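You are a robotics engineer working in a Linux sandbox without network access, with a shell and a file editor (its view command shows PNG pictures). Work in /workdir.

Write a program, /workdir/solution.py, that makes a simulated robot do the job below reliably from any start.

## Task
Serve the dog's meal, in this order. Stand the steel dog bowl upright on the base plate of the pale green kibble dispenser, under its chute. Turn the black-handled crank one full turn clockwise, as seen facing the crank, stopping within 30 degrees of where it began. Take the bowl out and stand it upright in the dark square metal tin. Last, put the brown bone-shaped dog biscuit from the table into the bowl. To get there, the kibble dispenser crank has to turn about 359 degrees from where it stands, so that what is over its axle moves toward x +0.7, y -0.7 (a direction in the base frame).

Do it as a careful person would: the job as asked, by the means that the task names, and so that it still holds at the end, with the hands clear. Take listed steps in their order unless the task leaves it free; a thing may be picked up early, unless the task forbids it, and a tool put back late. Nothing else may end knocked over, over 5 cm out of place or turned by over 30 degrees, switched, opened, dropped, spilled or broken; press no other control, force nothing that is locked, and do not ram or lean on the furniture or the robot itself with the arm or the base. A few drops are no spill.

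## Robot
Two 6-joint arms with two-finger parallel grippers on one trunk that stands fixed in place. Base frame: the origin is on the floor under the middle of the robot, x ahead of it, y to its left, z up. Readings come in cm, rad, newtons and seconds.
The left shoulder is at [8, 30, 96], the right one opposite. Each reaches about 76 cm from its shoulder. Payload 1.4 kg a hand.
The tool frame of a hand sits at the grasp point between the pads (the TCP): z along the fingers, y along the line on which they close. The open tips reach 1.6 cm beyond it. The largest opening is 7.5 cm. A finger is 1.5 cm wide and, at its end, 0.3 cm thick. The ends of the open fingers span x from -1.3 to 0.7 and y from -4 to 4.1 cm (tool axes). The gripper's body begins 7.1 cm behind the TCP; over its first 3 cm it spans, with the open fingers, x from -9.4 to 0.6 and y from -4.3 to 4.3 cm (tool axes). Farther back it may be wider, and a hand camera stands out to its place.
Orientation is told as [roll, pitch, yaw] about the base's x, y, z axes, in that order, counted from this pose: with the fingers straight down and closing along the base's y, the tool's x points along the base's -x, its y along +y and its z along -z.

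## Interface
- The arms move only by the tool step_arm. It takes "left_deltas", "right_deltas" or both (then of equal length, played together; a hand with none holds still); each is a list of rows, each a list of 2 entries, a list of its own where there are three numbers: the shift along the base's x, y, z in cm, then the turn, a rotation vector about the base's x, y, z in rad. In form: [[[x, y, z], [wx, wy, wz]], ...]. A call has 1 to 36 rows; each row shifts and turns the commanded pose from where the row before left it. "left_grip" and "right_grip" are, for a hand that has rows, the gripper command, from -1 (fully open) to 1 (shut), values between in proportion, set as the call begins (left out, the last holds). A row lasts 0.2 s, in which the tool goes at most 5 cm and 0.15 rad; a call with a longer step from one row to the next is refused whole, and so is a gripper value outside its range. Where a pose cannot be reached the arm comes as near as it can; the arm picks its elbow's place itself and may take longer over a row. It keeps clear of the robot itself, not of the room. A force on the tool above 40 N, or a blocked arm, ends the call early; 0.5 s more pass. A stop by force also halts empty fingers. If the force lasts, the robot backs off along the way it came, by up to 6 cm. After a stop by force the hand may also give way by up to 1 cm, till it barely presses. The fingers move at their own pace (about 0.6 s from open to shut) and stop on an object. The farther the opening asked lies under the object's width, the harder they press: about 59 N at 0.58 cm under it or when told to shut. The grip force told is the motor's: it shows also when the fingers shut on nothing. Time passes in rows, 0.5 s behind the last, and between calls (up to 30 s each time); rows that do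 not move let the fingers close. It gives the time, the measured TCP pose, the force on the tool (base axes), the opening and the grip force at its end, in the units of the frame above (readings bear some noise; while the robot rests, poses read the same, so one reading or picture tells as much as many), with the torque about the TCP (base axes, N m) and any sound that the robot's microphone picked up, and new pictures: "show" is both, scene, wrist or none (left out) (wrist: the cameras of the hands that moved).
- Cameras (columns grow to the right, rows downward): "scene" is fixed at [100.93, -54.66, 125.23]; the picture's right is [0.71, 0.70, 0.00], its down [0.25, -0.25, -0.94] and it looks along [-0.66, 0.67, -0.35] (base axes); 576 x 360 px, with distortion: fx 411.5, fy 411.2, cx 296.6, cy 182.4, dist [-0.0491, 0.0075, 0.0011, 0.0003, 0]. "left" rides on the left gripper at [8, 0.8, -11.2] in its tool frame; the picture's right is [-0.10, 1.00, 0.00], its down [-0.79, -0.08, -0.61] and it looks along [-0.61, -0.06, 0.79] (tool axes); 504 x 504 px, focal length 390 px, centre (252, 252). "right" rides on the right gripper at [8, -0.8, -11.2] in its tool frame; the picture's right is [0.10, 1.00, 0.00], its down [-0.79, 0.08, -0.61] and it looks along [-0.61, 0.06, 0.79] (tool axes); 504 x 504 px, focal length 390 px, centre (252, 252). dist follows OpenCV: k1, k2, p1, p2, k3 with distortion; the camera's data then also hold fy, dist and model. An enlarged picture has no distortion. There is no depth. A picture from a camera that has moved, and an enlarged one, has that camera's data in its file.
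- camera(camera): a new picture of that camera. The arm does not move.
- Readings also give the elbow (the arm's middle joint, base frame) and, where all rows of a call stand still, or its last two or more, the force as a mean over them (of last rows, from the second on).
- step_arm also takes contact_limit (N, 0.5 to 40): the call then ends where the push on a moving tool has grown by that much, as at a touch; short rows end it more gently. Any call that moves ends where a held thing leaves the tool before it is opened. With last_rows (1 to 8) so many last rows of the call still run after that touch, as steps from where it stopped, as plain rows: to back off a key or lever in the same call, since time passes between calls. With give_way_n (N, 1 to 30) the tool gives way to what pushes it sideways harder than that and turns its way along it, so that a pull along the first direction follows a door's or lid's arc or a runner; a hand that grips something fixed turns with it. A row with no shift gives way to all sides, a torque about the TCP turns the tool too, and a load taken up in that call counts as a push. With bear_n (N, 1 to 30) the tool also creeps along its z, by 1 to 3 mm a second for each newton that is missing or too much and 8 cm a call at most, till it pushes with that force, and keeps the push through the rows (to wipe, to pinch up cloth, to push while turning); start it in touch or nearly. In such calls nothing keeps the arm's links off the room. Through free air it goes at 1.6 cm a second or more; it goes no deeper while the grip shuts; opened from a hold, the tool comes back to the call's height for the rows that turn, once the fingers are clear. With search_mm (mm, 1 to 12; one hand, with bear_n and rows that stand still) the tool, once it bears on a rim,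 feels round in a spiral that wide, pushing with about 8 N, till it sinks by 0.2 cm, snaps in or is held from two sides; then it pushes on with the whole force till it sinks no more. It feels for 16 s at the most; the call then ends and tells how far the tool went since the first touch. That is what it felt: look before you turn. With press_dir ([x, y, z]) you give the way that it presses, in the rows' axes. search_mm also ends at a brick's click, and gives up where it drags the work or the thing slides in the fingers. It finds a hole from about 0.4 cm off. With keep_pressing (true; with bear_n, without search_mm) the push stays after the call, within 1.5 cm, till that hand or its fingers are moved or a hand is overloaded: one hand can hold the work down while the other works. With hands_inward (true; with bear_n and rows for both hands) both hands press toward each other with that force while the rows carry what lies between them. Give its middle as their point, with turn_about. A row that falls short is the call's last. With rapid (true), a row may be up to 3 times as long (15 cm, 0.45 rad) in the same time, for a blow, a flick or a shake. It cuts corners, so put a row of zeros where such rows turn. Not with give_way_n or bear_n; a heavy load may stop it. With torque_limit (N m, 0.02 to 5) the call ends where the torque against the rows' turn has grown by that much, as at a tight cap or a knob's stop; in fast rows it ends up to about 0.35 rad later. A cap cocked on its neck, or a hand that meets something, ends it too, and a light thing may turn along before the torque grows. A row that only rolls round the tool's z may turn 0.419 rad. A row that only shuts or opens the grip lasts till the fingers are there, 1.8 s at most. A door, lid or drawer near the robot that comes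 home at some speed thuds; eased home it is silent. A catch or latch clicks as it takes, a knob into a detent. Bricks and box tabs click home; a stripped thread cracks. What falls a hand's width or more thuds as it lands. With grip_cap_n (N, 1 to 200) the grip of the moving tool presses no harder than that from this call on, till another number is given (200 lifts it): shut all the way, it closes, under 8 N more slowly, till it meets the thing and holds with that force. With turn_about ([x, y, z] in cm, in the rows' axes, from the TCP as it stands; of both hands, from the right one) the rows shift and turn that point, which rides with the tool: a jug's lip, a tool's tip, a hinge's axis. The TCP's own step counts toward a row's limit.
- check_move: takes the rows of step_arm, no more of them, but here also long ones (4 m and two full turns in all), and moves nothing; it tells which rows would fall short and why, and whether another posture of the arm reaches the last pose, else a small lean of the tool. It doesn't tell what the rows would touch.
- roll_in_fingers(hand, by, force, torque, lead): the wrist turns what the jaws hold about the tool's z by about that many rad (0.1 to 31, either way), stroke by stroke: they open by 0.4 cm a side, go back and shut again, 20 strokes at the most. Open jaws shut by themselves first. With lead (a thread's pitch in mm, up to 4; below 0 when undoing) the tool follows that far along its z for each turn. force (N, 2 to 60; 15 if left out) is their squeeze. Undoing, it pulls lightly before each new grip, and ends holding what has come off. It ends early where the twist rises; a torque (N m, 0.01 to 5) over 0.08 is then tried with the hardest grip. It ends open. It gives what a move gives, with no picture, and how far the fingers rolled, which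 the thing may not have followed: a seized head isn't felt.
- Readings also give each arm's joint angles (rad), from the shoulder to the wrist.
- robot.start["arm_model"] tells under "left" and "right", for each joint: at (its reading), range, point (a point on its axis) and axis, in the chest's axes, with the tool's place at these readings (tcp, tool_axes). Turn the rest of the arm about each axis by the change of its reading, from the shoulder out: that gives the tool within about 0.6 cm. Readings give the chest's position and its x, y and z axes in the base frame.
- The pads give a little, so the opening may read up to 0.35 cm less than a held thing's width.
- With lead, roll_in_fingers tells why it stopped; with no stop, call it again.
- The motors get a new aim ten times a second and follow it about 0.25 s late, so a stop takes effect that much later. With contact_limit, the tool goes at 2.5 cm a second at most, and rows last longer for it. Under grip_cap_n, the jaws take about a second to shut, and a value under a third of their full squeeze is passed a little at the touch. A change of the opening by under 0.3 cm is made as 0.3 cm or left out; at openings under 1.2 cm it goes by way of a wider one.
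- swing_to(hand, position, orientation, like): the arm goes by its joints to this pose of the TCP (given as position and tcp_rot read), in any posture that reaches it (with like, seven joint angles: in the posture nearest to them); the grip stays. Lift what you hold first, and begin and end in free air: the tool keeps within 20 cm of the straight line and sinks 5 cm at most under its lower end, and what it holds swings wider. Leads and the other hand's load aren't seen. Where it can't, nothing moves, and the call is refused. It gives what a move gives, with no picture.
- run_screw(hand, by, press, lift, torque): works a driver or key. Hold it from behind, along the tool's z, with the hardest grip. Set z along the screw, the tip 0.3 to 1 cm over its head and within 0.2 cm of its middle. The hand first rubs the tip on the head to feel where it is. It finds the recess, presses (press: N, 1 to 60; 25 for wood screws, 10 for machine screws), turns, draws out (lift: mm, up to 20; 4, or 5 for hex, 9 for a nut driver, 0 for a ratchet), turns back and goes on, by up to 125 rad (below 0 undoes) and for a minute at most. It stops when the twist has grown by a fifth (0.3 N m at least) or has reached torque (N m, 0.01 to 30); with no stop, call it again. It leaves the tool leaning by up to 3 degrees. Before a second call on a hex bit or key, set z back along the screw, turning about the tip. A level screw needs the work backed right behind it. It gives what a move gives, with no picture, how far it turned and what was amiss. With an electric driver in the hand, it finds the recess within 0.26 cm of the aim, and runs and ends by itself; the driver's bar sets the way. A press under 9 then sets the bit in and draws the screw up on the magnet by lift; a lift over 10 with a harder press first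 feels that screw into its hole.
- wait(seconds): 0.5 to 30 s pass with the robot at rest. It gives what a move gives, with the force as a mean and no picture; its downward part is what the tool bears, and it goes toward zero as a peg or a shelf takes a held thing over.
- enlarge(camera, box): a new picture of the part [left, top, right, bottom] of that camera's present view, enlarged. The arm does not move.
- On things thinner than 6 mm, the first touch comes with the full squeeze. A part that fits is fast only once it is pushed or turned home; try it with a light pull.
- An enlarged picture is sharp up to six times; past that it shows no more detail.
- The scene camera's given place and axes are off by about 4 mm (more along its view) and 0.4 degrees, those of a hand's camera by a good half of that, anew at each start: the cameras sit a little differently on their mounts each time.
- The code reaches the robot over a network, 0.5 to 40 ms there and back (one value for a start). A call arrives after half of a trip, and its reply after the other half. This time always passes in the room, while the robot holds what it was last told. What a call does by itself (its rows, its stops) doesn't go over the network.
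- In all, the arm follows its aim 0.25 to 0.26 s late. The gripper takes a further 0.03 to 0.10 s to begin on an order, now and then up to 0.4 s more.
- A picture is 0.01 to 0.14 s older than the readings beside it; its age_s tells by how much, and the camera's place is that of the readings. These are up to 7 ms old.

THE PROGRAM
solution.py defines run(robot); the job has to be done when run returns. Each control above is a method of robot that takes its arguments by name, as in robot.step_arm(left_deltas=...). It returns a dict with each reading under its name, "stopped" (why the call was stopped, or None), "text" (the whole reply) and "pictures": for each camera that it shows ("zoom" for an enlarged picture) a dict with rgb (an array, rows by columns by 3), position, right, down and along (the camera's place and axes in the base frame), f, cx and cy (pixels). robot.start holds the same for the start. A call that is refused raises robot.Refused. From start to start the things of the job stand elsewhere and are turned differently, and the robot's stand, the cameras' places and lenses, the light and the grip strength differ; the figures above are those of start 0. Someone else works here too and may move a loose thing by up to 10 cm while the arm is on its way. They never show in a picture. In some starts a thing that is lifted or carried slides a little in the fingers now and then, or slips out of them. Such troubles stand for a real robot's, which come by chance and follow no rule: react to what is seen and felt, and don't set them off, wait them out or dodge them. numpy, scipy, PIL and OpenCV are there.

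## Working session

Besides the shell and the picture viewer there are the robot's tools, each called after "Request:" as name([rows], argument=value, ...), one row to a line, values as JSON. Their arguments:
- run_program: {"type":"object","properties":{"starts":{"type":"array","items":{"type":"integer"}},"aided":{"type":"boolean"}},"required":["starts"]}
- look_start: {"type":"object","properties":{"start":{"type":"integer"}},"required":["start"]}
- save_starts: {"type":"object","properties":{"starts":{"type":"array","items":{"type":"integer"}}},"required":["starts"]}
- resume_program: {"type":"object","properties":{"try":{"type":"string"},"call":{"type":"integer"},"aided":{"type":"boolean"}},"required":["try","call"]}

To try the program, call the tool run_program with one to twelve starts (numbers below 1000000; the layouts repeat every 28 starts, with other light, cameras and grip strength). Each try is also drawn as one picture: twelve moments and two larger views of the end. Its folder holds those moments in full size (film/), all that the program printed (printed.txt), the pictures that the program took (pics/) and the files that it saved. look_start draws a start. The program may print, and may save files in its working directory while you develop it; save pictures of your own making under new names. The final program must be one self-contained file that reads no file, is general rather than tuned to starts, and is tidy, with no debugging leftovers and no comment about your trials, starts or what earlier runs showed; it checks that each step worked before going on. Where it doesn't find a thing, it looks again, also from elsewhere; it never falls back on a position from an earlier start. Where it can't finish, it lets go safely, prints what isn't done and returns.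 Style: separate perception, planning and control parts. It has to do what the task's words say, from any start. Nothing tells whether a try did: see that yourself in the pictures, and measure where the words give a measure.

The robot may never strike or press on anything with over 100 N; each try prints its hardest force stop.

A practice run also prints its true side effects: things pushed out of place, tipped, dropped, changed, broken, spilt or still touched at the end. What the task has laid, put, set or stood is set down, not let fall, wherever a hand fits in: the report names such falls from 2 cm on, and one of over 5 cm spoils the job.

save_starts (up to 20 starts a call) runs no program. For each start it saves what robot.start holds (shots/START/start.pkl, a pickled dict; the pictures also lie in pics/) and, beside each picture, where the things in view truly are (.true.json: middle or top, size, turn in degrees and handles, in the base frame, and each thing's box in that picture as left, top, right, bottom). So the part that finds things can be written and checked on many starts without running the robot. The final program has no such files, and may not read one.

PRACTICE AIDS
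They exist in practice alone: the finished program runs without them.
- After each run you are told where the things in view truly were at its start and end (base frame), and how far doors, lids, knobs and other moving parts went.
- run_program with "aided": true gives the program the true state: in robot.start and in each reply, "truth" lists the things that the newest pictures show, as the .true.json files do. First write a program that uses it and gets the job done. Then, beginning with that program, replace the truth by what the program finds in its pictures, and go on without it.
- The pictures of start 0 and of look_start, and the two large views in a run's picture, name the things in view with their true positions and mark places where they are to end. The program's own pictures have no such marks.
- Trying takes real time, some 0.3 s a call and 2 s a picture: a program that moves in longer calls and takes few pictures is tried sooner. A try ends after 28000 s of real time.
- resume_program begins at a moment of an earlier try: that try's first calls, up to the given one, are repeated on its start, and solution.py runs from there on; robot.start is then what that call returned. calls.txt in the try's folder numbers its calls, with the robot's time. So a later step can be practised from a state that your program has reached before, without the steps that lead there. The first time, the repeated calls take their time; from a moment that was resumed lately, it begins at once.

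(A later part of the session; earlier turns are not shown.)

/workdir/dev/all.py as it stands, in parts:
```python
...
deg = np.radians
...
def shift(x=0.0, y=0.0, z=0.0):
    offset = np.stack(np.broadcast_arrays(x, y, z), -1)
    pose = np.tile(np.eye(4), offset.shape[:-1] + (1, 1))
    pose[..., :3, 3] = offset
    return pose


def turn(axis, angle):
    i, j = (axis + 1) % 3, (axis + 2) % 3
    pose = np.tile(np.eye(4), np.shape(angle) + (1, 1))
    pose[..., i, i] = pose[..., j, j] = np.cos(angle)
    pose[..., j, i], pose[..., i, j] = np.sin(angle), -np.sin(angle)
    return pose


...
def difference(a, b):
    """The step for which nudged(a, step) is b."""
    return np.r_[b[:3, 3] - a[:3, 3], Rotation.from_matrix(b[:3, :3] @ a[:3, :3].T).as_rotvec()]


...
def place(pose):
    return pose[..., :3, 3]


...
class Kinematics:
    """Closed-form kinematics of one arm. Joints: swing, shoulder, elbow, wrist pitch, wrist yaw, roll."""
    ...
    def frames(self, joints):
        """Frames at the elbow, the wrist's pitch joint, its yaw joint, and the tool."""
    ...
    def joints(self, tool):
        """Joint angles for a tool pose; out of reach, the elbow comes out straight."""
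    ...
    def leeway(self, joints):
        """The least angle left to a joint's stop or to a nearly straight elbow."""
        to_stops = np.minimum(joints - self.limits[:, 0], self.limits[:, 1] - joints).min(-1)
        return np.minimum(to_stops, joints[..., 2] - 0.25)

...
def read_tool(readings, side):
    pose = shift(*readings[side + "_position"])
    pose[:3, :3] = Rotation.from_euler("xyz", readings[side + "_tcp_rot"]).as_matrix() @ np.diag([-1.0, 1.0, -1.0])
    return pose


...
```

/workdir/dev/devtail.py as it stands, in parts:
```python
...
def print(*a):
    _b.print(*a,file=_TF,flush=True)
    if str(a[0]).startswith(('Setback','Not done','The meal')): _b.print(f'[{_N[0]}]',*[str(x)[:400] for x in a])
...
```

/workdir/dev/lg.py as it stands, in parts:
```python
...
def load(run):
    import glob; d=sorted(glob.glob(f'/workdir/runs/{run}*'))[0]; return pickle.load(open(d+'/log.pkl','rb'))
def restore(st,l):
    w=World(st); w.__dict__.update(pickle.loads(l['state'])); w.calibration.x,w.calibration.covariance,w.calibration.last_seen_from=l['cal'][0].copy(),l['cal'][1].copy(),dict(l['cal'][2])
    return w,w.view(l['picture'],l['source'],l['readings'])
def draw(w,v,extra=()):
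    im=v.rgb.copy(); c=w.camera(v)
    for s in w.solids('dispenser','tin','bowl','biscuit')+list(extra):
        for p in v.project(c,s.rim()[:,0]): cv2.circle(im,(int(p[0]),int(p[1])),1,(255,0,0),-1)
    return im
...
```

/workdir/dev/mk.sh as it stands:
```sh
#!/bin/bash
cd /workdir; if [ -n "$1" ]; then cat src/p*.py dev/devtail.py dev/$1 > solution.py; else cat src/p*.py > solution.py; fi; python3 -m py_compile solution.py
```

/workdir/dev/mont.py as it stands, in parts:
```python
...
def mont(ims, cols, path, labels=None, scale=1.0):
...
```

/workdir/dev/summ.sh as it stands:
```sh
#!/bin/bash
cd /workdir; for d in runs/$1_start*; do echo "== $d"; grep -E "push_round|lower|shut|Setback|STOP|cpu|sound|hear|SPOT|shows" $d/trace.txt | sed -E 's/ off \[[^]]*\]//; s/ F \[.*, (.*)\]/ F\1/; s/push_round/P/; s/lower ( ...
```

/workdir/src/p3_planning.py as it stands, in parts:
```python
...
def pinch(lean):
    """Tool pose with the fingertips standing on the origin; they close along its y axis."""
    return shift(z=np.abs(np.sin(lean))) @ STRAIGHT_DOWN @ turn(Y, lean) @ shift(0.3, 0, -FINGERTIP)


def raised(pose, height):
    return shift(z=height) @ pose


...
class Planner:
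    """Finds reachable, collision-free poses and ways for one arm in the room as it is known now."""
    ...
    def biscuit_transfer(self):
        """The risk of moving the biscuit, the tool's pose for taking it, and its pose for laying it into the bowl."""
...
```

Request:
run_program(starts=[34,36,37,39,43,46,47,50,51,52,54,44], aided=true)

```text
start 34: the program ran to its end; ended at 261 s after 184 calls; force stops 0; side effects: none; picture: runs/021_start34/film.png
truly, at the start (base frame, cm): dog food bowl middle [41.1, 12.0, 77.8], turned -132.0 degrees; kibble dispenser stand top [61.5, 2.1, 76.2], turned -45.0 degrees; kibble dispenser crank middle [61.9, -2.3, 98.1], turned to 1.2 degrees (shut 0.0, open 360.0); brownie tray top [51.1, 30.5, 75.4], turned 49.0 degrees; dog biscuit middle [21.1, 16.8, 75.5], turned -74.0 degrees; brownie tray middle [51.1, 30.5, 77.0], turned 49.0 degrees; kibble dispenser middle [63.6, 4.2, 98.5], turned -45.0 degrees
truly, at the end (base frame, cm): dog food bowl middle [51.9, 30.6, 78.2], turned -160.0 degrees; kibble dispenser stand top [61.5, 2.1, 76.2], turned -45.0 degrees; kibble dispenser crank middle [61.9, -2.3, 98.3], turned to 357.4 degrees (shut 0.0, open 360.0); brownie tray top [51.1, 30.5, 75.4], turned 49.0 degrees; dog biscuit middle [21.1, 16.8, 75.5], turned -74.0 degrees; brownie tray middle [51.1, 30.5, 77.0], turned 49.0 degrees
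truly, parts that move: kibble dispenser crank turns from 0 (shut) to 360 (open) degrees: 1.2 at the start, 1.2 to 357.4 on the way, 357.4 at the end
[183] Setback: the left hand cannot get a view of the biscuit.
[183] Setback: the left hand cannot get a view of the biscuit.
[183] Setback: the left hand cannot get a view of the biscuit.
[183] Setback: the left hand cannot get a view of the biscuit.
[183] Setback: the left hand cannot get a view of the biscuit.
[184] Not done: put the biscuit into the bowl.

start 36: the program ran to its end; ended at 376 s after 250 calls; force stops 0; side effects: none; picture: runs/021_start36/film.png
truly, at the start (base frame, cm): dog food bowl middle [39.9, 5.8, 77.8], turned 43.0 degrees; kibble dispenser stand top [68.6, 2.1, 76.2], turned -45.0 degrees; kibble dispenser crank middle [68.9, -2.3, 98.1], turned to 1.2 degrees (shut 0.0, open 360.0); brownie tray top [55.9, 29.8, 75.4], turned -135.0 degrees; dog biscuit middle [27.3, 23.1, 75.5], turned 104.0 degrees; brownie tray middle [55.9, 29.8, 77.0], turned -135.0 degrees; kibble dispenser middle [70.7, 4.2, 98.5], turned -45.0 degrees
truly, at the end (base frame, cm): dog food bowl middle [57.1, 29.8, 78.2], turned 10.0 degrees; kibble dispenser stand top [68.6, 2.1, 76.2], turned -45.0 degrees; kibble dispenser crank middle [68.9, -2.3, 98.0], turned to 362.8 degrees (shut 0.0, open 360.0); brownie tray top [55.9, 29.8, 75.4], turned -135.0 degrees; dog biscuit middle [54.8, 28.4, 76.9], turned -174.0 degrees; brownie tray middle [55.9, 29.8, 77.0], turned -135.0 degrees
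truly, parts that move: kibble dispenser crank turns from 0 (shut) to 360 (open) degrees: 1.2 at the start, 1.2 to 362.8 on the way, 362.8 at the end
[218] Setback: the biscuit is not in the fingers.
[250] The meal is served.

start 37: the program ran to its end; ended at 362 s after 245 calls; force stops 0; side effects: none; picture: runs/021_start37/film.png
truly, at the start (base frame, cm): dog food bowl middle [43.4, 7.5, 77.8], turned 50.0 degrees; kibble dispenser stand top [68.6, 2.1, 76.2], turned -45.0 degrees; kibble dispenser crank middle [68.9, -2.3, 98.1], turned to 1.2 degrees (shut 0.0, open 360.0); brownie tray top [55.9, 26.2, 75.4], turned 135.0 degrees; dog biscuit middle [34.9, 18.8, 75.5], turned 38.0 degrees; brownie tray middle [55.9, 26.2, 77.0], turned 135.0 degrees; kibble dispenser middle [70.7, 4.2, 98.5], turned -45.0 degrees
truly, at the end (base frame, cm): dog food bowl middle [57.0, 26.2, 78.2], turned 2.0 degrees; kibble dispenser stand top [68.6, 2.1, 76.2], turned -45.0 degrees; kibble dispenser crank middle [68.9, -2.3, 98.1], turned to 361.6 degrees (shut 0.0, open 360.0); brownie tray top [55.9, 26.2, 75.4], turned 135.0 degrees; dog biscuit middle [55.4, 25.9, 77.0], turned 9.0 degrees; brownie tray middle [55.9, 26.2, 77.0], turned 135.0 degrees
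truly, parts that move: kibble dispenser crank turns from 0 (shut) to 360 (open) degrees: 1.2 at the start, 1.2 to 361.6 on the way, 361.6 at the end
[245] The meal is served.

start 39: the program ran to its end; ended at 456 s after 302 calls; force stops 0; side effects: none; picture: runs/021_start39/film.png
truly, at the start (base frame, cm): dog food bowl middle [41.6, 2.0, 77.8], turned 144.0 degrees; kibble dispenser stand top [68.6, -4.9, 76.2], turned -45.0 degrees; kibble dispenser crank middle [68.9, -9.3, 98.1], turned to 1.2 degrees (shut 0.0, open 360.0); brownie tray top [57.0, 19.5, 75.4], turned 51.0 degrees; dog biscuit middle [22.1, 9.2, 75.5], turned -99.0 degrees; brownie tray middle [57.0, 19.5, 77.0], turned 51.0 degrees
truly, at the end (base frame, cm): dog food bowl middle [57.6, 19.6, 78.2], turned 175.0 degrees; kibble dispenser stand top [68.6, -4.9, 76.2], turned -45.0 degrees; kibble dispenser crank middle [68.9, -9.3, 98.2], turned to 359.2 degrees (shut 0.0, open 360.0); dog biscuit middle [22.1, 9.2, 75.5], turned -99.0 degrees; brownie tray middle [57.0, 19.5, 77.0], turned 51.0 degrees
truly, parts that move: kibble dispenser crank turns from 0 (shut) to 360 (open) degrees: 1.2 at the start, 1.2 to 359.2 on the way, 359.2 at the end
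[218] Setback: the biscuit is not in the fingers.
[238] Setback: the biscuit is not in the fingers.
[260] Setback: the biscuit is not in the fingers.
[281] Setback: the biscuit is not in the fingers.
[301] Setback: the biscuit is not in the fingers.
[302] Not done: put the biscuit into the bowl.

start 43: the program ran to its end; ended at 266 s after 196 calls; force stops 0; side effects: none; picture: runs/021_start43/film.png
truly, at the start (base frame, cm): dog food bowl middle [37.6, 7.4, 77.8], turned 50.0 degrees; kibble dispenser stand top [65.1, -1.4, 76.2], turned -45.0 degrees; kibble dispenser crank middle [65.4, -5.8, 98.1], turned to 1.2 degrees (shut 0.0, open 360.0); brownie tray top [56.8, 25.2, 75.4], turned -44.0 degrees; dog biscuit middle [21.6, 17.6, 75.5], turned -50.0 degrees; brownie tray middle [56.8, 25.2, 77.0], turned -44.0 degrees; kibble dispenser middle [67.2, 0.7, 98.5], turned -45.0 degrees
truly, at the end (base frame, cm): dog food bowl middle [57.7, 25.2, 78.2], turned 19.0 degrees; kibble dispenser stand top [65.1, -1.4, 76.2], turned -45.0 degrees; kibble dispenser crank middle [65.4, -5.8, 98.5], turned to 354.5 degrees (shut 0.0, open 360.0); brownie tray top [56.8, 25.2, 75.4], turned -44.0 degrees; dog biscuit middle [21.6, 17.6, 75.5], turned -50.0 degrees; brownie tray middle [56.8, 25.2, 77.0], turned -44.0 degrees
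truly, parts that move: kibble dispenser crank turns from 0 (shut) to 360 (open) degrees: 1.2 at the start, 1.2 to 354.5 on the way, 354.5 at the end
[195] Setback: the left hand cannot get a view of the biscuit.
[195] Setback: the left hand cannot get a view of the biscuit.
[195] Setback: the left hand cannot get a view of the biscuit.
[195] Setback: the left hand cannot get a view of the biscuit.
[195] Setback: the left hand cannot get a view of the biscuit.
[196] Not done: put the biscuit into the bowl.

start 46: the program ran to its end; ended at 380 s after 242 calls; force stops 0; side effects: none; picture: runs/021_start46/film.png
truly, at the start (base frame, cm): dog food bowl middle [43.2, -6.3, 77.8], turned -135.0 degrees; kibble dispenser stand top [68.6, -4.9, 76.2], turned -45.0 degrees; kibble dispenser crank middle [68.9, -9.3, 98.1], turned to 1.2 degrees (shut 0.0, open 360.0); brownie tray top [57.4, 21.2, 75.4], turned 128.0 degrees; dog biscuit middle [27.6, 14.8, 75.5], turned 101.0 degrees; brownie tray middle [57.4, 21.2, 77.0], turned 128.0 degrees
truly, at the end (base frame, cm): dog food bowl middle [57.7, 20.3, 78.2], turned -160.0 degrees; kibble dispenser stand top [68.6, -4.9, 76.2], turned -45.0 degrees; kibble dispenser crank middle [68.9, -9.3, 98.4], turned to 356.5 degrees (shut 0.0, open 360.0); brownie tray top [57.4, 21.2, 75.4], turned 128.0 degrees; dog biscuit middle [57.3, 16.6, 77.1], turned 178.0 degrees; brownie tray middle [57.4, 21.2, 77.0], turned 128.0 degrees
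truly, parts that move: kibble dispenser crank turns from 0 (shut) to 360 (open) degrees: 1.2 at the start, 1.2 to 356.5 on the way, 356.5 at the end
[242] The meal is served.

start 47: the program ran to its end; ended at 322 s after 228 calls; force stops 0; side effects: none; picture: runs/021_start47/film.png
truly, at the start (base frame, cm): dog food bowl middle [39.8, 0.6, 77.8], turned 50.0 degrees; kibble dispenser stand top [68.6, -4.9, 76.2], turned -45.0 degrees; kibble dispenser crank middle [68.9, -9.3, 98.1], turned to 1.2 degrees (shut 0.0, open 360.0); brownie tray top [52.3, 16.5, 75.4], turned -133.0 degrees; dog biscuit middle [31.7, 14.0, 75.5], turned -43.0 degrees; brownie tray middle [52.3, 16.5, 77.0], turned -133.0 degrees
truly, at the end (base frame, cm): dog food bowl middle [53.4, 16.9, 78.2], turned 92.0 degrees; kibble dispenser stand top [68.6, -4.9, 76.2], turned -45.0 degrees; kibble dispenser crank middle [68.9, -9.3, 98.2], turned to 360.4 degrees (shut 0.0, open 360.0); brownie tray top [52.3, 16.5, 75.4], turned -133.0 degrees; dog biscuit middle [51.1, 17.4, 76.8], turned 164.0 degrees; brownie tray middle [52.3, 16.5, 77.0], turned -133.0 degrees
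truly, parts that move: kibble dispenser crank turns from 0 (shut) to 360 (open) degrees: 1.2 at the start, 1.2 to 360.4 on the way, 360.4 at the end
[228] The meal is served.

start 50: the program ran to its end; ended at 299 s after 223 calls; force stops 0; side effects: none; picture: runs/021_start50/film.png
truly, at the start (base frame, cm): dog food bowl middle [39.9, -2.1, 77.8], turned 128.0 degrees; kibble dispenser stand top [68.6, -4.9, 76.2], turned -45.0 degrees; kibble dispenser crank middle [68.9, -9.3, 98.1], turned to 1.2 degrees (shut 0.0, open 360.0); dog biscuit middle [26.1, 8.4, 75.5], turned -114.0 degrees; brownie tray middle [52.8, 16.8, 77.0], turned 53.0 degrees
truly, at the end (base frame, cm): dog food bowl middle [53.4, 17.4, 78.2], turned 170.0 degrees; kibble dispenser stand top [68.6, -4.9, 76.2], turned -45.0 degrees; kibble dispenser crank middle [68.9, -9.3, 98.4], turned to 357.0 degrees (shut 0.0, open 360.0); brownie tray top [52.8, 16.8, 75.4], turned 53.0 degrees; brownie tray middle [52.8, 16.8, 77.0], turned 53.0 degrees
truly, parts that move: kibble dispenser crank turns from 0 (shut) to 360 (open) degrees: 1.2 at the start, 1.2 to 357 on the way, 357 at the end
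[223] The meal is served.

start 51: the program ran to its end; ended at 285 s after 200 calls; force stops 0; side effects: none; picture: runs/021_start51/film.png
truly, at the start (base frame, cm): dog food bowl middle [39.5, -1.8, 77.8], turned -136.0 degrees; kibble dispenser stand top [65.1, -1.4, 76.2], turned -45.0 degrees; kibble dispenser crank middle [65.4, -5.8, 98.1], turned to 1.2 degrees (shut 0.0, open 360.0); brownie tray top [54.7, 25.2, 75.4], turned 54.0 degrees; dog biscuit middle [29.3, 12.6, 75.5], turned -86.0 degrees; brownie tray middle [54.7, 25.2, 77.0], turned 54.0 degrees; kibble dispenser middle [67.2, 0.7, 98.5], turned -45.0 degrees
truly, at the end (base frame, cm): dog food bowl middle [55.9, 25.5, 78.2], turned -161.0 degrees; kibble dispenser stand top [65.1, -1.4, 76.2], turned -45.0 degrees; kibble dispenser crank middle [65.4, -5.8, 98.5], turned to 354.5 degrees (shut 0.0, open 360.0); brownie tray top [54.7, 25.2, 75.4], turned 54.0 degrees; dog biscuit middle [29.3, 12.6, 75.5], turned -86.0 degrees; brownie tray middle [54.7, 25.2, 77.0], turned 54.0 degrees
truly, parts that move: kibble dispenser crank turns from 0 (shut) to 360 (open) degrees: 1.2 at the start, 1.2 to 354.5 on the way, 354.5 at the end
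[199] Setback: the left hand cannot get a view of the biscuit.
[199] Setback: the left hand cannot get a view of the biscuit.
[199] Setback: the left hand cannot get a view of the biscuit.
[199] Setback: the left hand cannot get a view of the biscuit.
[199] Setback: the left hand cannot get a view of the biscuit.
[200] Not done: put the biscuit into the bowl.

start 52: the program ran to its end; ended at 297 s after 223 calls; force stops 0; side effects: none; picture: runs/021_start52/film.png
truly, at the start (base frame, cm): dog food bowl middle [41.4, 5.8, 77.8], turned 126.0 degrees; kibble dispenser crank middle [68.9, -2.3, 98.1], turned to 1.2 degrees (shut 0.0, open 360.0); brownie tray top [59.3, 29.3, 75.4], turned 29.0 degrees; dog biscuit middle [32.3, 14.6, 75.5], turned 28.0 degrees; brownie tray middle [59.3, 29.3, 77.0], turned 29.0 degrees; kibble dispenser middle [70.7, 4.2, 98.5], turned -45.0 degrees
truly, at the end (base frame, cm): dog food bowl middle [60.2, 29.8, 78.2], turned 153.0 degrees; kibble dispenser stand top [68.6, 2.1, 76.2], turned -45.0 degrees; kibble dispenser crank middle [68.9, -2.2, 97.4], turned to 373.3 degrees (shut 0.0, open 360.0); brownie tray top [59.3, 29.3, 75.4], turned 29.0 degrees; dog biscuit middle [59.3, 30.5, 78.6], turned -14.0 degrees; brownie tray middle [59.3, 29.3, 77.0], turned 29.0 degrees
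truly, parts that move: kibble dispenser crank turns from 0 (shut) to 360 (open) degrees: 1.2 at the start, 1.2 to 373.3 on the way, 373.3 at the end
[223] The meal is served.

start 54: the program ran to its end; ended at 316 s after 223 calls; force stops 0; side effects: none; picture: runs/021_start54/film.png
truly, at the start (base frame, cm): dog food bowl middle [45.0, 1.8, 77.8], turned -49.0 degrees; kibble dispenser stand top [68.6, -4.9, 76.2], turned -45.0 degrees; kibble dispenser crank middle [68.9, -9.3, 98.1], turned to 1.2 degrees (shut 0.0, open 360.0); brownie tray top [61.4, 25.7, 75.4], turned 52.0 degrees; dog biscuit middle [23.6, 8.3, 75.5], turned 136.0 degrees; brownie tray middle [61.4, 25.7, 77.0], turned 52.0 degrees
truly, at the end (base frame, cm): dog food bowl middle [62.4, 24.9, 78.2], turned -56.0 degrees; kibble dispenser stand top [68.6, -4.9, 76.2], turned -45.0 degrees; kibble dispenser crank middle [68.9, -9.3, 98.3], turned to 357.5 degrees (shut 0.0, open 360.0); brownie tray top [61.4, 25.7, 75.4], turned 52.0 degrees; dog biscuit middle [63.4, 23.4, 77.0], turned 177.0 degrees; brownie tray middle [61.4, 25.7, 77.0], turned 52.0 degrees
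truly, parts that move: kibble dispenser crank turns from 0 (shut) to 360 (open) degrees: 1.2 at the start, 1.2 to 357.5 on the way, 357.5 at the end
[223] The meal is served.

start 44: the program ran to its end; ended at 309 s after 212 calls; force stops 0; side effects: none; picture: runs/021_start44/film.png
truly, at the start (base frame, cm): dog food bowl middle [33.2, -3.2, 77.8], turned 130.0 degrees; kibble dispenser stand top [50.0, -27.0, 76.2], turned -90.0 degrees; kibble dispenser crank middle [47.2, -30.3, 98.1], turned to 1.2 degrees (shut 0.0, open 360.0); brownie tray top [65.5, -1.2, 75.4], turned -80.0 degrees; dog biscuit middle [35.7, 20.8, 75.5], turned -112.0 degrees; kibble dispenser middle [53.0, -27.0, 98.5], turned -90.0 degrees; brownie tray middle [65.5, -1.2, 77.0], turned -80.0 degrees
truly, at the end (base frame, cm): dog food bowl middle [66.4, -1.6, 78.2], turned 164.0 degrees; kibble dispenser stand top [50.0, -27.0, 76.2], turned -90.0 degrees; kibble dispenser crank middle [47.1, -30.3, 98.3], turned to 358.2 degrees (shut 0.0, open 360.0); brownie tray top [65.5, -1.2, 75.4], turned -80.0 degrees; dog biscuit middle [65.7, -1.5, 77.7], turned -174.0 degrees; kibble dispenser middle [53.0, -27.0, 98.5], turned -90.0 degrees
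truly, parts that move: kibble dispenser crank turns from 0 (shut) to 360 (open) degrees: 1.2 at the start, 1.2 to 358.2 on the way, 358.2 at the end
[212] The meal is served.
```

```bash
cd /workdir; for s in 34 43 51 39 36; do echo "== $s"; grep -E "biscuit" runs/021_start$s/trace.txt | grep -v "_transfer\|Setback" | cut -c1-95 | head -8; done; dev/summ.sh 021 | grep -v "^L\|^$" | cut -c1-300
```

```text
== 34
  [1] scene find_biscuit [89.9 18.4 75. ] 132 err [68.8  1.6  0. ] 26
Not done: put the biscuit into the bowl.
== 43
  [4] left find_biscuit [90.9 18.4 75. ] 84 err [69.3  0.8  0. ] -46
Not done: put the biscuit into the bowl.
== 51
  [4] left find_biscuit [90.9 18.7 75. ] 84 err [61.6  6.1  0. ] -10
Not done: put the biscuit into the bowl.
== 39
  [193] scene find_biscuit -
  [195] right find_biscuit [22.4  8.5 75. ] 78 err [ 0.3 -0.7  0. ] -3
  [197] right find_biscuit [21.9  9.  75. ] 84 err [-0.2 -0.2  0. ] 3
  [204] left find_biscuit [21.5  9.1 75. ] 84 err [-0.6 -0.1  0. ] 3
  [208] left find_biscuit [21.8  8.8 75. ] 84 err [-0.3 -0.4  0. ] 3
  [223] left find_biscuit [21.9  9.1 75. ] 78 err [-0.2 -0.1  0. ] -3
  [226] left find_biscuit [21.8  9.3 75. ] 84 err [-0.3  0.1  0. ] 3
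  [243] left find_biscuit [21.8  9.1 75. ] 84 err [-0.3 -0.1  0. ] 3
== 36
  [188] scene find_biscuit -
  [190] left find_biscuit -
  [192] left find_biscuit -
  [194] left find_biscuit -
  [196] left find_biscuit -
  [198] left find_biscuit -
  [200] left find_biscuit [26.7 23.1 75. ] 102 err [-0.6 -0.   0. ] -2
  [202] left find_biscuit [26.9 23.1 75. ] 102 err [-0.4 -0.   0. ] -2
== runs/021_start34
== runs/021_start36
[157]-0.6/5 [161]-0.0/7 
== runs/021_start37
[170]-1.3/1 [174]-1.2/12 [177]-0.2/9 
== runs/021_start39
== runs/021_start43
[154]-1.0/4 [158]-1.0/3 [161]-0.9/0 [164]-1.0/1 [167]-0.8/4 [171]-0.8/2 [174]-1.0/1 [176]-0.9/1 [178]-0.9/1 [181]-0.8/0 [183]-0.8/0 
== runs/021_start44
== runs/021_start46
== runs/021_start47
== runs/021_start50
[158]N-0.5/3 [171]N-0.4/4 [173]-1.0/4 
== runs/021_start51
[165]-0.8/4 [169]-0.8/1 [172]-0.8/1 [174]-0.8/0 [176]-0.8/1 [178]-0.8/1 [180]-0.8/0 [182]-0.8/0 [185]-0.8/0 [187]-0.8/1 
== runs/021_start52
[157]-1.2/2 [161]0.1/11 
== runs/021_start54
```

```bash
cd /workdir && sed -n '/biscuit_transfer/,$p' runs/021_start39/trace.txt | grep -v "inf leans" | cut -c1-120 | head -24; sed -n '/biscuit_transfer/,$p' runs/021_start36/trace.txt | grep -v "inf leans" | cut -c1-120 | head -24; grep -B1 -A3 -E "\[(170|174)\] held" runs/021_start37/trace.txt | cut -c1-130;  grep -E "\[(15[0-9]|16[0-9])\]" runs/021_start52/trace.txt | cut -c1-130; cd dev; python3 - <<'E'
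from lg import *
ims=[];names=[]
for run,ns in (('021_start34',[1]),('021_start43',[4]),('021_start39',[208,223]),('021_start36',[207,209,210,211,212,213,220,221,222,223])):
    L,st=load(run)
    for i,l in enumerate(L):
        if l['n'] in ns:
            w,v=restore(st,l); w2,_=restore(st,L[i+1]); w.biscuit=w2.biscuit; ims.append(draw(w,v)[:400]); names.append(f"{run[9:]} {l['n']}")
mont(ims,3,'a.png',names,0.85)
E
```

```text
[197] biscuit_transfer left 1.7 leans 20 20
  [200] left find_dispenser [70.8 -2.9 75. ] -45 err [ 0.1 -0.1  0. ] -0
  [202] left find_dispenser [70.8 -2.9 75. ] -45 err [ 0.1 -0.1  0. ] -0
  [204] left find_biscuit [21.5  9.1 75. ] 84 err [-0.6 -0.1  0. ] 3
[204] biscuit_transfer left 1.6 leans 20 20
  [208] left find_biscuit [21.8  8.8 75. ] 84 err [-0.3 -0.4  0. ] 3
[212] lower left short 3.13 off [-0.11 -0.01  3.13] F [0.7, -0.4, 1.9]
[214] shut -> 0.0
Setback: the biscuit is not in the fingers.
[218] biscuit_transfer left 1.4 leans 20 20
  [223] left find_biscuit [21.9  9.1 75. ] 78 err [-0.2 -0.1  0. ] -3
[223] biscuit_transfer left 1.2 leans 30 30
  [226] left find_biscuit [21.8  9.3 75. ] 84 err [-0.3  0.1  0. ] 3
[232] lower left short 1.31 off [-0.13  0.12  1.31] F [-0.9, -0.3, 1.4]
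[234] shut -> 0.0
Setback: the biscuit is not in the fingers.
[238] biscuit_transfer left 1.4 leans 20 20
  [243] left find_biscuit [21.8  9.1 75. ] 84 err [-0.3 -0.1  0. ] 3
[243] biscuit_transfer left 1.4 leans 20 20
  [247] left find_biscuit [21.8  9.  75. ] 84 err [-0.3 -0.2  0. ] 3
     [253] lag [0.07 0.01 2.4 ] w 4.81
     [254] lag [0.07 0.02 2.3 ] w 4.81
[254] lower left short 2.20 off [0.07 0.02 2.2 ] F [-1.4, -0.4, 1.9]
[256] shut -> 0.0
[202] biscuit_transfer left 0.9 leans 5 10
  [204] left find_biscuit [26.9 23.1 75. ] 102 err [-0.4 -0.   0. ] -2
[204] biscuit_transfer left 0.9 leans 5 10
  [206] left find_biscuit [27.2 23.2 75. ] 102 err [-0.1  0.1  0. ] -2
[212] lower left short 0.05 off [ 0.27 -0.18  0.05] F [0.3, 0.5, 1.8]
[214] shut -> 0.0
Setback: the biscuit is not in the fingers.
[218] biscuit_transfer left 0.8 leans 10 15
  [222] left find_biscuit [33.5 22.2 75. ] 114 err [-0.4  0.2  0. ] -2
  [224] left find_biscuit [33.8 22.2 75. ] 114 err [-0.1  0.2  0. ] -2
[224] biscuit_transfer left 0.8 leans 5 10
  [227] left find_biscuit [33.8 22.2 75. ] 114 err [-0.1  0.2  0. ] -2
[231] lower left short -0.07 off [ 0.16  0.04 -0.07] F [0.4, -1.2, 3.1]
[233] shut -> 2.56
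  [238] left confirm_bowl [57.2 30.  75.4] 0 err [0.1 0.2 0. ] 0
[240] lower left short 0.20 off [ 0.1  -0.11  0.2 ] F [-6.4, 0.3, 3.1]
[245] shows_biscuit_in_bowl True
  [249] left find_tin [55.9 29.6 75. ] 45 err [-0.  -0.2 -0. ] -0
  [249] left find_bowl [57.1 29.6 75.4] 0 err [ 0.  -0.2  0. ] -0
The meal is served.
cpu 86
  [167] held  w 0.69 slide -0.2 rot [ 1. -1. -1.] 28/31 tilt 2 true 1 [65.9, 1.1, 81.3] err [0.2 0.1 0.1]
  [170] held  w 0.69 slide -1.3 rot [ -2. -10.  -1.] 32/35 tilt 10 true 1 [62.4, 4.6, 84.9] err [-0.5  0.9  1.1]
  [174] held  w 0.69 slide -1.2 rot [ -3. -10.  -1.] 28/34 tilt 2 true 12 [60.3, 8.0, 82.2] err [-0.3  0.9  1.2]
  [177] held  w 0.69 slide -0.2 rot [ 1.  0. -1.] 27/30 tilt 10 true 9 [58.2, 11.2, 85.0] err [0.5 0.4 0. ]
  [180] held  w 0.66 slide -0.0 rot [ 1. -3. -1.] 30/32 tilt 4 true 4 [54.9, 15.1, 86.4] err [ 0.6  0.2 -0.1]
  [183] held  w 0.66 slide -0.0 rot [ 1. -3. -1.] 23/31 tilt 1 true 2 [55.5, 18.9, 86.7] err [ 0.6  0.2 -0.2]
  [153] held  w 0.35 slide -0.3 rot [-0.  2. -1.] 24/26 tilt 3 true 3 [67.6, 1.6, 83.0] err [-0.6  0.7  0.6]
  [157] held  w 0.35 slide -1.2 rot [ -1. -11.  -3.] 30/35 tilt 12 true 2 [66.6, 1.6, 82.8] err [-0.9  0.3  0.9]
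  [161] held  w 0.35 slide 0.1 rot [ 1. -0. -2.] 22/28 tilt 11 true 11 [63.8, 5.3, 81.6] err [ 0.3  0.3 -0. ]
  [165] held  w 0.35 slide 0.0 rot [ 1. -0. -2.] 25/29 tilt 1 true 2 [61.5, 9.6, 85.4] err [0.2 0.4 0. ]
  [168] held  w 0.35 slide -0.0 rot [ 0. -2. -2.] 21/29 tilt 1 true 2 [59.5, 14.2, 85.8] err [-0.1  0.4 -0. ]
```

View /workdir/dev/a.png

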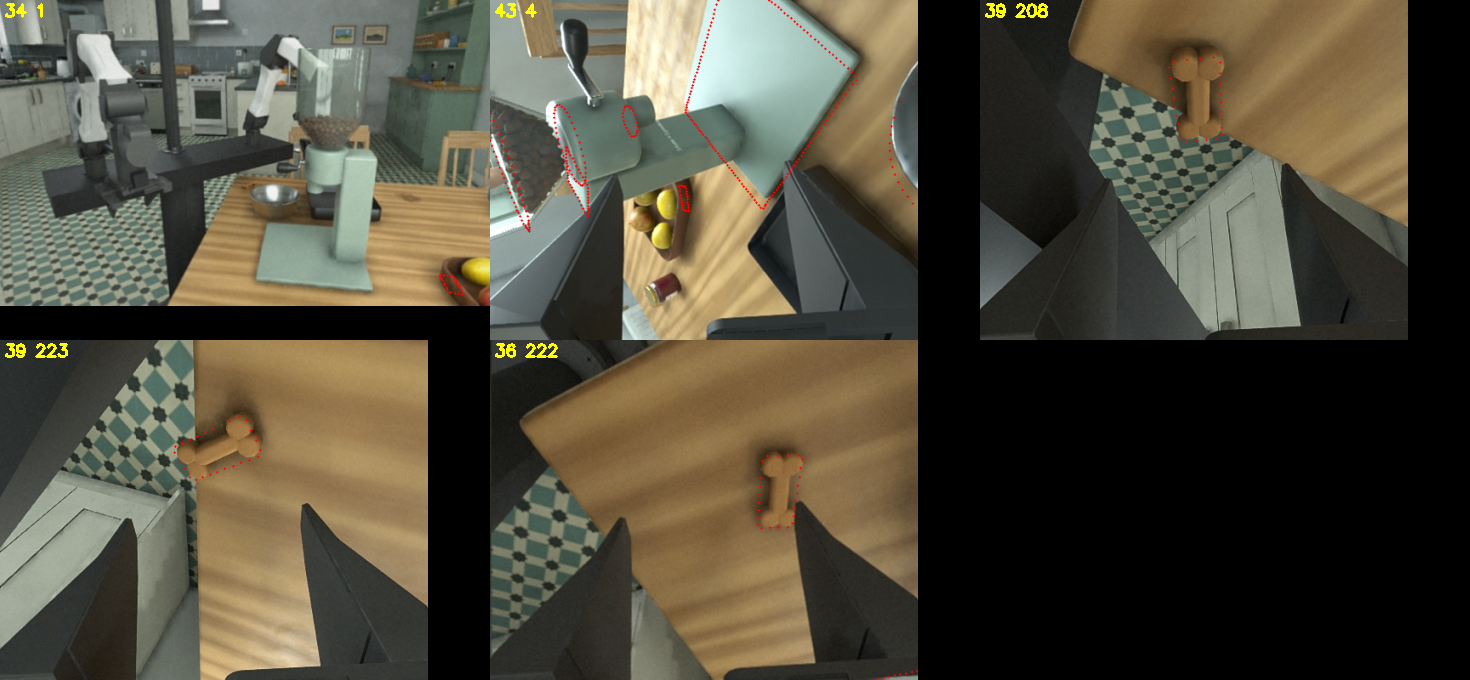

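```bash
cd /workdir && sed -n '208,213p;250,255p' runs/021_start39/calls.txt | cut -c1-400; ls runs/021_start39; for s in 43 51; do grep held runs/021_start$s/trace.txt | tail -12 | head -6 | cut -c1-130; done; cd dev; python3 - <<'E'
from lg import *
L,st=load('021_start39')
for l in L:
    if l['n'] in (208,226,247,268,288,289):
        r=l['readings']; w,v=restore(st,l); P=Planner(w,'left',r); risk,pick,drop=P.biscuit_transfer()
        j=P.arm.joints(pick)
        print(l['n'],r['left_joint angles'],r['left_elbow'],r['left_position'],r['left_tcp_rot'])
        print('   pick',np.degrees(j).round(),'leeway',np.degrees(P.arm.leeway(j)).round(), place(P.arm.frames(j)[1]).round(1), place(P.arm.frames(j)[2]).round(1))
print(np.degrees(P.arm.limits).round())
print(st['arm_model']['left']['range'])
E
```

```text
208 308.7 s camera
209 312.1 s step_arm
210 312.9 s step_arm
211 314.6 s step_arm
212 315.6 s step_arm
213 319.3 s step_arm
250 377.0 s step_arm
251 377.8 s step_arm
252 378.5 s step_arm
253 379.5 s step_arm
254 380.4 s step_arm
255 384.1 s step_arm
calls.txt
film
film.png
log.pkl
pics
printed.txt
solution.py
trace.txt
  [44] held  w 0.28 slide -0.1 rot [ 2. -0. -2.] 42/46 tilt 0 true 1 [64.5, -2.0, 81.4] err [0.7 0.4 0.3]
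  [154] held  w 0.4 slide -1.0 rot [ 1. -1. -2.] 38/41 tilt 3 true 4 [63.0, -1.7, 79.4] err [0.6 0.3 0.3]
  [158] held  w 0.39 slide -1.0 rot [ 1. -2. -2.] 32/41 tilt 2 true 3 [60.4, -0.2, 80.8] err [0.7 0.5 0.3]
  [161] held  w 0.39 slide -0.9 rot [ 0. -1. -1.] 31/42 tilt 0 true 0 [57.7, 1.1, 85.1] err [0.8 0.4 0.1]
  [164] held  w 0.39 slide -1.0 rot [ 1. -2. -2.] 30/42 tilt 2 true 1 [54.0, 3.2, 86.3] err [0.7 0.2 0.1]
  [167] held  w 0.29 slide -0.8 rot [ 1. -6. -1.] 39/43 tilt 5 true 4 [50.7, 4.6, 87.9] err [ 0.6  0.1 -0. ]
  [51] held  w 0.54 slide -0.1 rot [ 1. -1. -1.] 32/43 tilt 1 true 1 [59.6, -2.1, 81.7] err [0.4 0.5 0.1]
  [53] held  w 0.53 slide 0.1 rot [ 0. -4. -1.] 32/42 tilt 3 true 2 [65.0, -2.0, 81.2] err [0.3 0.5 0.3]
  [165] held  w 0.61 slide -0.8 rot [ 1. -1. -1.] 39/42 tilt 4 true 4 [63.9, -1.5, 79.4] err [0.5 0.2 0.3]
  [169] held  w 0.61 slide -0.8 rot [ 1. -1. -1.] 40/42 tilt 1 true 1 [63.7, -1.4, 82.2] err [0.4 0.2 0.3]
  [172] held  w 0.61 slide -0.8 rot [ 1. -1. -1.] 39/42 tilt 0 true 1 [61.6, -1.2, 83.4] err [0.4 0.1 0.3]
  [174] held  w 0.61 slide -0.8 rot [ 1. -1. -1.] 39/42 tilt 0 true 0 [58.9, 2.4, 84.5] err [0.6 0.4 0.3]
208 [0.874, -0.024, 0.0, 2.433, 0.463, 1.325, -0.81] [6.9, 29.0, 122.4] [21.8, 9.6, 83.98] [0.033, -0.363, -1.724]
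   pick [-51.  13. 132.  20.  14.  44.] leeway 29.0 [ 20.5  12.9 101. ] [21.7 11.5 93.9]
226 [0.749, -0.061, 0.0, 2.505, 0.387, 1.119, -1.002] [6.29, 29.71, 122.29] [22.26, 9.53, 83.92] [0.042, -0.541, -1.834]
   pick [-43.  12. 137.  15.  25.  55.] leeway 25.0 [ 21.5  16.  100.4] [23.1 14.6 93.3]
247 [0.871, -0.014, 0.0, 2.428, 0.459, 1.321, -0.826] [7.0, 28.79, 122.4] [22.01, 9.46, 83.88] [0.037, -0.365, -1.737]
   pick [-50.  13. 132.  21.  14.  44.] leeway 29.0 [ 20.8  12.9 101. ] [22.  11.5 93.9]
268 [0.871, -0.021, 0.0, 2.428, 0.454, 1.328, -0.813] [6.9, 28.89, 122.41] [22.15, 9.39, 84.1] [0.047, -0.367, -1.728]
   pick [-50.  13. 132.  21.  14.  44.] leeway 29.0 [ 20.8  12.9 101. ] [22.  11.5 93.9]
289 [0.756, -0.075, 0.0, 2.508, 0.391, 1.121, -1.002] [6.0, 30.0, 122.31] [22.09, 9.51, 84.07] [0.047, -0.543, -1.841]
   pick [-43.  12. 137.  15.  25.  55.] leeway 25.0 [ 21.5  16.  100.4] [23.1 14.6 93.3]
[[-173.  148.]
 [ -88.  118.]
 [ -12.  161.]
 [ -73.  103.]
 [ -88.   88.]
 [-120.  116.]]
[[-2.58309, 3.01942], [-1.53589, 2.05949], [0.0, 0.0], [0.03491, 3.05433], [-1.53589, 1.53589], [0.03491, 3.10669], [-2.05949, 2.05949]]
```

```bash
cd /workdir && cat > dev/probe.py <<'E'

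def run(robot):
    st=robot.start; out=open('probe.txt','w'); res=[]
    now=read_tool(st,'left')
    def chk(T):
        up=raised(T,12); rows=[difference(now,up)]+[difference(up,T)/4]*4
        return robot.check_move(left_deltas=[[list(map(float,r[:3])),list(map(float,r[3:]))] for r in rows])
    for x in (30,22,20):
        r=chk(shift(x,9,75)@turn(Z,deg(-99))@pinch(deg(20)))
        _b.print({k:v for k,v in r.items() if k not in('pictures',)},file=out)
    out.close()
E
dev/mk.sh probe.py
```

```text
(no output)
```

Request:
run_program(starts=[39], aided=true)

```text
start 39: the program ran to its end; ended at 0 s after 3 calls; force stops 0; side effects: none; picture: runs/022_start39/film.png
truly, at the start (base frame, cm): dog food bowl middle [41.6, 2.0, 77.8], turned 144.0 degrees; kibble dispenser stand top [68.6, -4.9, 76.2], turned -45.0 degrees; kibble dispenser crank middle [68.9, -9.3, 98.1], turned to 1.2 degrees (shut 0.0, open 360.0); brownie tray top [57.0, 19.5, 75.4], turned 51.0 degrees; dog biscuit middle [22.1, 9.2, 75.5], turned -99.0 degrees; brownie tray middle [57.0, 19.5, 77.0], turned 51.0 degrees
truly, at the end (base frame, cm): dog food bowl middle [41.6, 2.0, 77.8], turned 144.0 degrees; kibble dispenser stand top [68.6, -4.9, 76.2], turned -45.0 degrees; kibble dispenser crank middle [68.9, -9.3, 98.1], turned to 1.2 degrees (shut 0.0, open 360.0); brownie tray top [57.0, 19.5, 75.4], turned 51.0 degrees; dog biscuit middle [22.1, 9.2, 75.5], turned -99.0 degrees; brownie tray middle [57.0, 19.5, 77.0], turned 51.0 degrees
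truly, parts that move: kibble dispenser crank turns from 0 (shut) to 360 (open) degrees: 1.2 at the start, 1.2 to 1.2 on the way, 1.2 at the end
```

```bash
cd /workdir && cat runs/022_start39/probe.txt | cut -c1-1200
```

```text
{'stopped': None, 'text': 'every row is in reach', 'every row is in reach': '', 'truth': [{'name': 'dog food bowl', 'centre': [41.6, 2.0, 77.8], 'size': [15.0, 15.0, 5.6], 'yaw': 144.0, 'tilt': 0, 'foot_top_z': [75.0, 80.6]}, {'name': 'kibble dispenser stand', 'top': [68.6, -4.9, 76.2], 'size': [16.0, 14.0], 'yaw': -45.0}, {'name': 'kibble dispenser crank', 'centre': [68.9, -9.3, 98.1], 'handles': [[68.7, -10.5, 98.1]], 'moves': 'turns', 'axis': [0.71, 0.71, 0.0], 'pivot': [68.9, -4.7, 98.2], 'now': 1.2, 'shut_open': [0.0, 360.0]}, {'name': 'brownie tray', 'top': [57.0, 19.5, 75.4], 'size': [19.4, 19.4], 'yaw': 51.0}, {'name': 'dog biscuit', 'centre': [22.1, 9.2, 75.5], 'size': [5.6, 2.6, 1.1], 'yaw': -99.0, 'tilt': 0, 'foot_top_z': [75.0, 76.1]}, {'name': 'brownie tray', 'centre': [57.0, 19.5, 77.0], 'size': [20.0, 20.0, 4.0], 'yaw': 51.0, 'tilt': 0, 'foot_top_z': [75.0, 79.0]}]}
{'stopped': None, 'text': "left hand would fall short: row 3, 4, 5 (row 3: the arm would meet the robot's body; short by 1.9 cm and 0.0 rad; no clear posture reaches the last pose from here; it does with the tool turned by [0.07, 0.489, 0.175] rad about the base axes)", 'left hand would fall short': "row 3, 4, 5 (row 3: the arm would meet the robot's body; short by 1.9 cm and 0.0 rad; no clear posture reaches the last pose from here; it does with the tool turned by [0.07, 0.489, 0.175] rad about the base axes)", 'truth': [{'name': 'dog food bowl', 'centre': [41.6, 2.0, 77.8], 'size': [15.0, 15.0, 5.6], 'yaw': 144.0, 'tilt': 0, 'foot_top_z': [75.0, 80.6]}, {'name': 'kibble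 dispenser stand', 'top': [68.6, -4.9, 76.2], 'size': [16.0, 14.0], 'yaw': -45.0}, {'name': 'kibble dispenser crank', 'centre': [68.9, -9.3, 98.1], 'handles': [[68.7, -10.5, 98.1]], 'moves': 'turns', 'axis': [0.71, 0.71, 0.0], 'pivot': [68.9, -4.7, 98.2], 'now': 1.2, 'shut_open': [0.0, 360.0]}, {'name': 'brownie tray', 'top': [57.0, 19.5, 75.4], 'size': [19.4, 19.4], 'yaw': 51.0}, {'name': 'dog biscuit', 'centre': [22.1, 9.2, 75.5], 'size': [5.6, 2.6, 1.1], 'yaw': -99.0, 'tilt': 0, 'foot_top_z': [75.0, 76.1]}, {'na
{'stopped': None, 'text': "left hand would fall short: row 2, 3, 4, 5 (row 2: the arm would meet the robot's body; short by 1.8 cm and 0.0 rad; no clear posture reaches the last pose from here)", 'left hand would fall short': "row 2, 3, 4, 5 (row 2: the arm would meet the robot's body; short by 1.8 cm and 0.0 rad; no clear posture reaches the last pose from here)", 'truth': [{'name': 'dog food bowl', 'centre': [41.6, 2.0, 77.8], 'size': [15.0, 15.0, 5.6], 'yaw': 144.0, 'tilt': 0, 'foot_top_z': [75.0, 80.6]}, {'name': 'kibble dispenser stand', 'top': [68.6, -4.9, 76.2], 'size': [16.0, 14.0], 'yaw': -45.0}, {'name': 'kibble dispenser crank', 'centre': [68.9, -9.3, 98.1], 'handles': [[68.7, -10.5, 98.1]], 'moves': 'turns', 'axis': [0.71, 0.71, 0.0], 'pivot': [68.9, -4.7, 98.2], 'now': 1.2, 'shut_open': [0.0, 360.0]}, {'name': 'brownie tray', 'top': [57.0, 19.5, 75.4], 'size': [19.4, 19.4], 'yaw': 51.0}, {'name': 'dog biscuit', 'centre': [22.1, 9.2, 75.5], 'size': [5.6, 2.6, 1.1], 'yaw': -99.0, 'tilt': 0, 'foot_top_z': [75.0, 76.1]}, {'name': 'brownie tray', 'centre': [57.0, 19.5, 77.0], 'size': [20.0, 20.0, 4.0], 'yaw': 51.0, 'tilt': 0, 'foot_top_z': [75.0, 79.0]}]}
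```

```bash
cd /workdir && cat > dev/probe.py <<'E'

def run(robot):
    st=robot.start; res=[]
    now=read_tool(st,'left'); K=Kinematics(st,'left')
    def chk(T):
        mid=shift(*(place(T)+(12,0,4)-place(T)))@T
        rows=[difference(now,mid),difference(mid,T)]
        return robot.check_move(left_deltas=[[list(map(float,r[:3])),list(map(float,r[3:]))] for r in rows])['text']
    for y,z,yaws,leans,tilts in ((10,75,range(-160,61,20),(-20,0,25,45),(0,)),(10,75,(-110,-90,-70),(0,20),(-20,-10,10,20)),(10,83,range(-150,31,30),(0,30),(0,)),(25,75,(-90,-45,0,45,90),(0,25),(0,))):
        for yaw in yaws:
          for lean in leans:
            for t in tilts:
                f=lambda x:shift(x,y,z)@turn(Z,deg(yaw))@turn(X,deg(t))@pinch(deg(lean))
                lo,hi=12.,36.; why=''
                if K.leeway(K.joints(f(hi)))<0.02 or chk(f(hi))!='every row is in reach': continue
                for _ in range(6):
                    m=(lo+hi)/2; r=chk(f(m))
                    if r=='every row is in reach': hi=m
                    else: lo=m; why=r
                res.append((y,z,yaw,lean,t,hi,f(hi),why))
    _pk.dump((res,dict(st)),open('probe.pkl','wb'))
E
dev/mk.sh probe.py
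```

```text
(no output)
```

Request:
run_program(starts=[39], aided=true)

```text
start 39: the program ran to its end; ended at 15 s after 439 calls; force stops 0; side effects: none; picture: runs/023_start39/film.png
truly, at the start (base frame, cm): dog food bowl middle [41.6, 2.0, 77.8], turned 144.0 degrees; kibble dispenser stand top [68.6, -4.9, 76.2], turned -45.0 degrees; kibble dispenser crank middle [68.9, -9.3, 98.1], turned to 1.2 degrees (shut 0.0, open 360.0); brownie tray top [57.0, 19.5, 75.4], turned 51.0 degrees; dog biscuit middle [22.1, 9.2, 75.5], turned -99.0 degrees; brownie tray middle [57.0, 19.5, 77.0], turned 51.0 degrees
truly, at the end (base frame, cm): dog food bowl middle [41.6, 2.0, 77.8], turned 144.0 degrees; kibble dispenser stand top [68.6, -4.9, 76.2], turned -45.0 degrees; kibble dispenser crank middle [68.9, -9.3, 98.1], turned to 1.2 degrees (shut 0.0, open 360.0); brownie tray top [57.0, 19.5, 75.4], turned 51.0 degrees; dog biscuit middle [22.1, 9.2, 75.5], turned -99.0 degrees; brownie tray middle [57.0, 19.5, 77.0], turned 51.0 degrees
truly, parts that move: kibble dispenser crank turns from 0 (shut) to 360 (open) degrees: 1.2 at the start, 1.2 to 1.2 on the way, 1.2 at the end
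```

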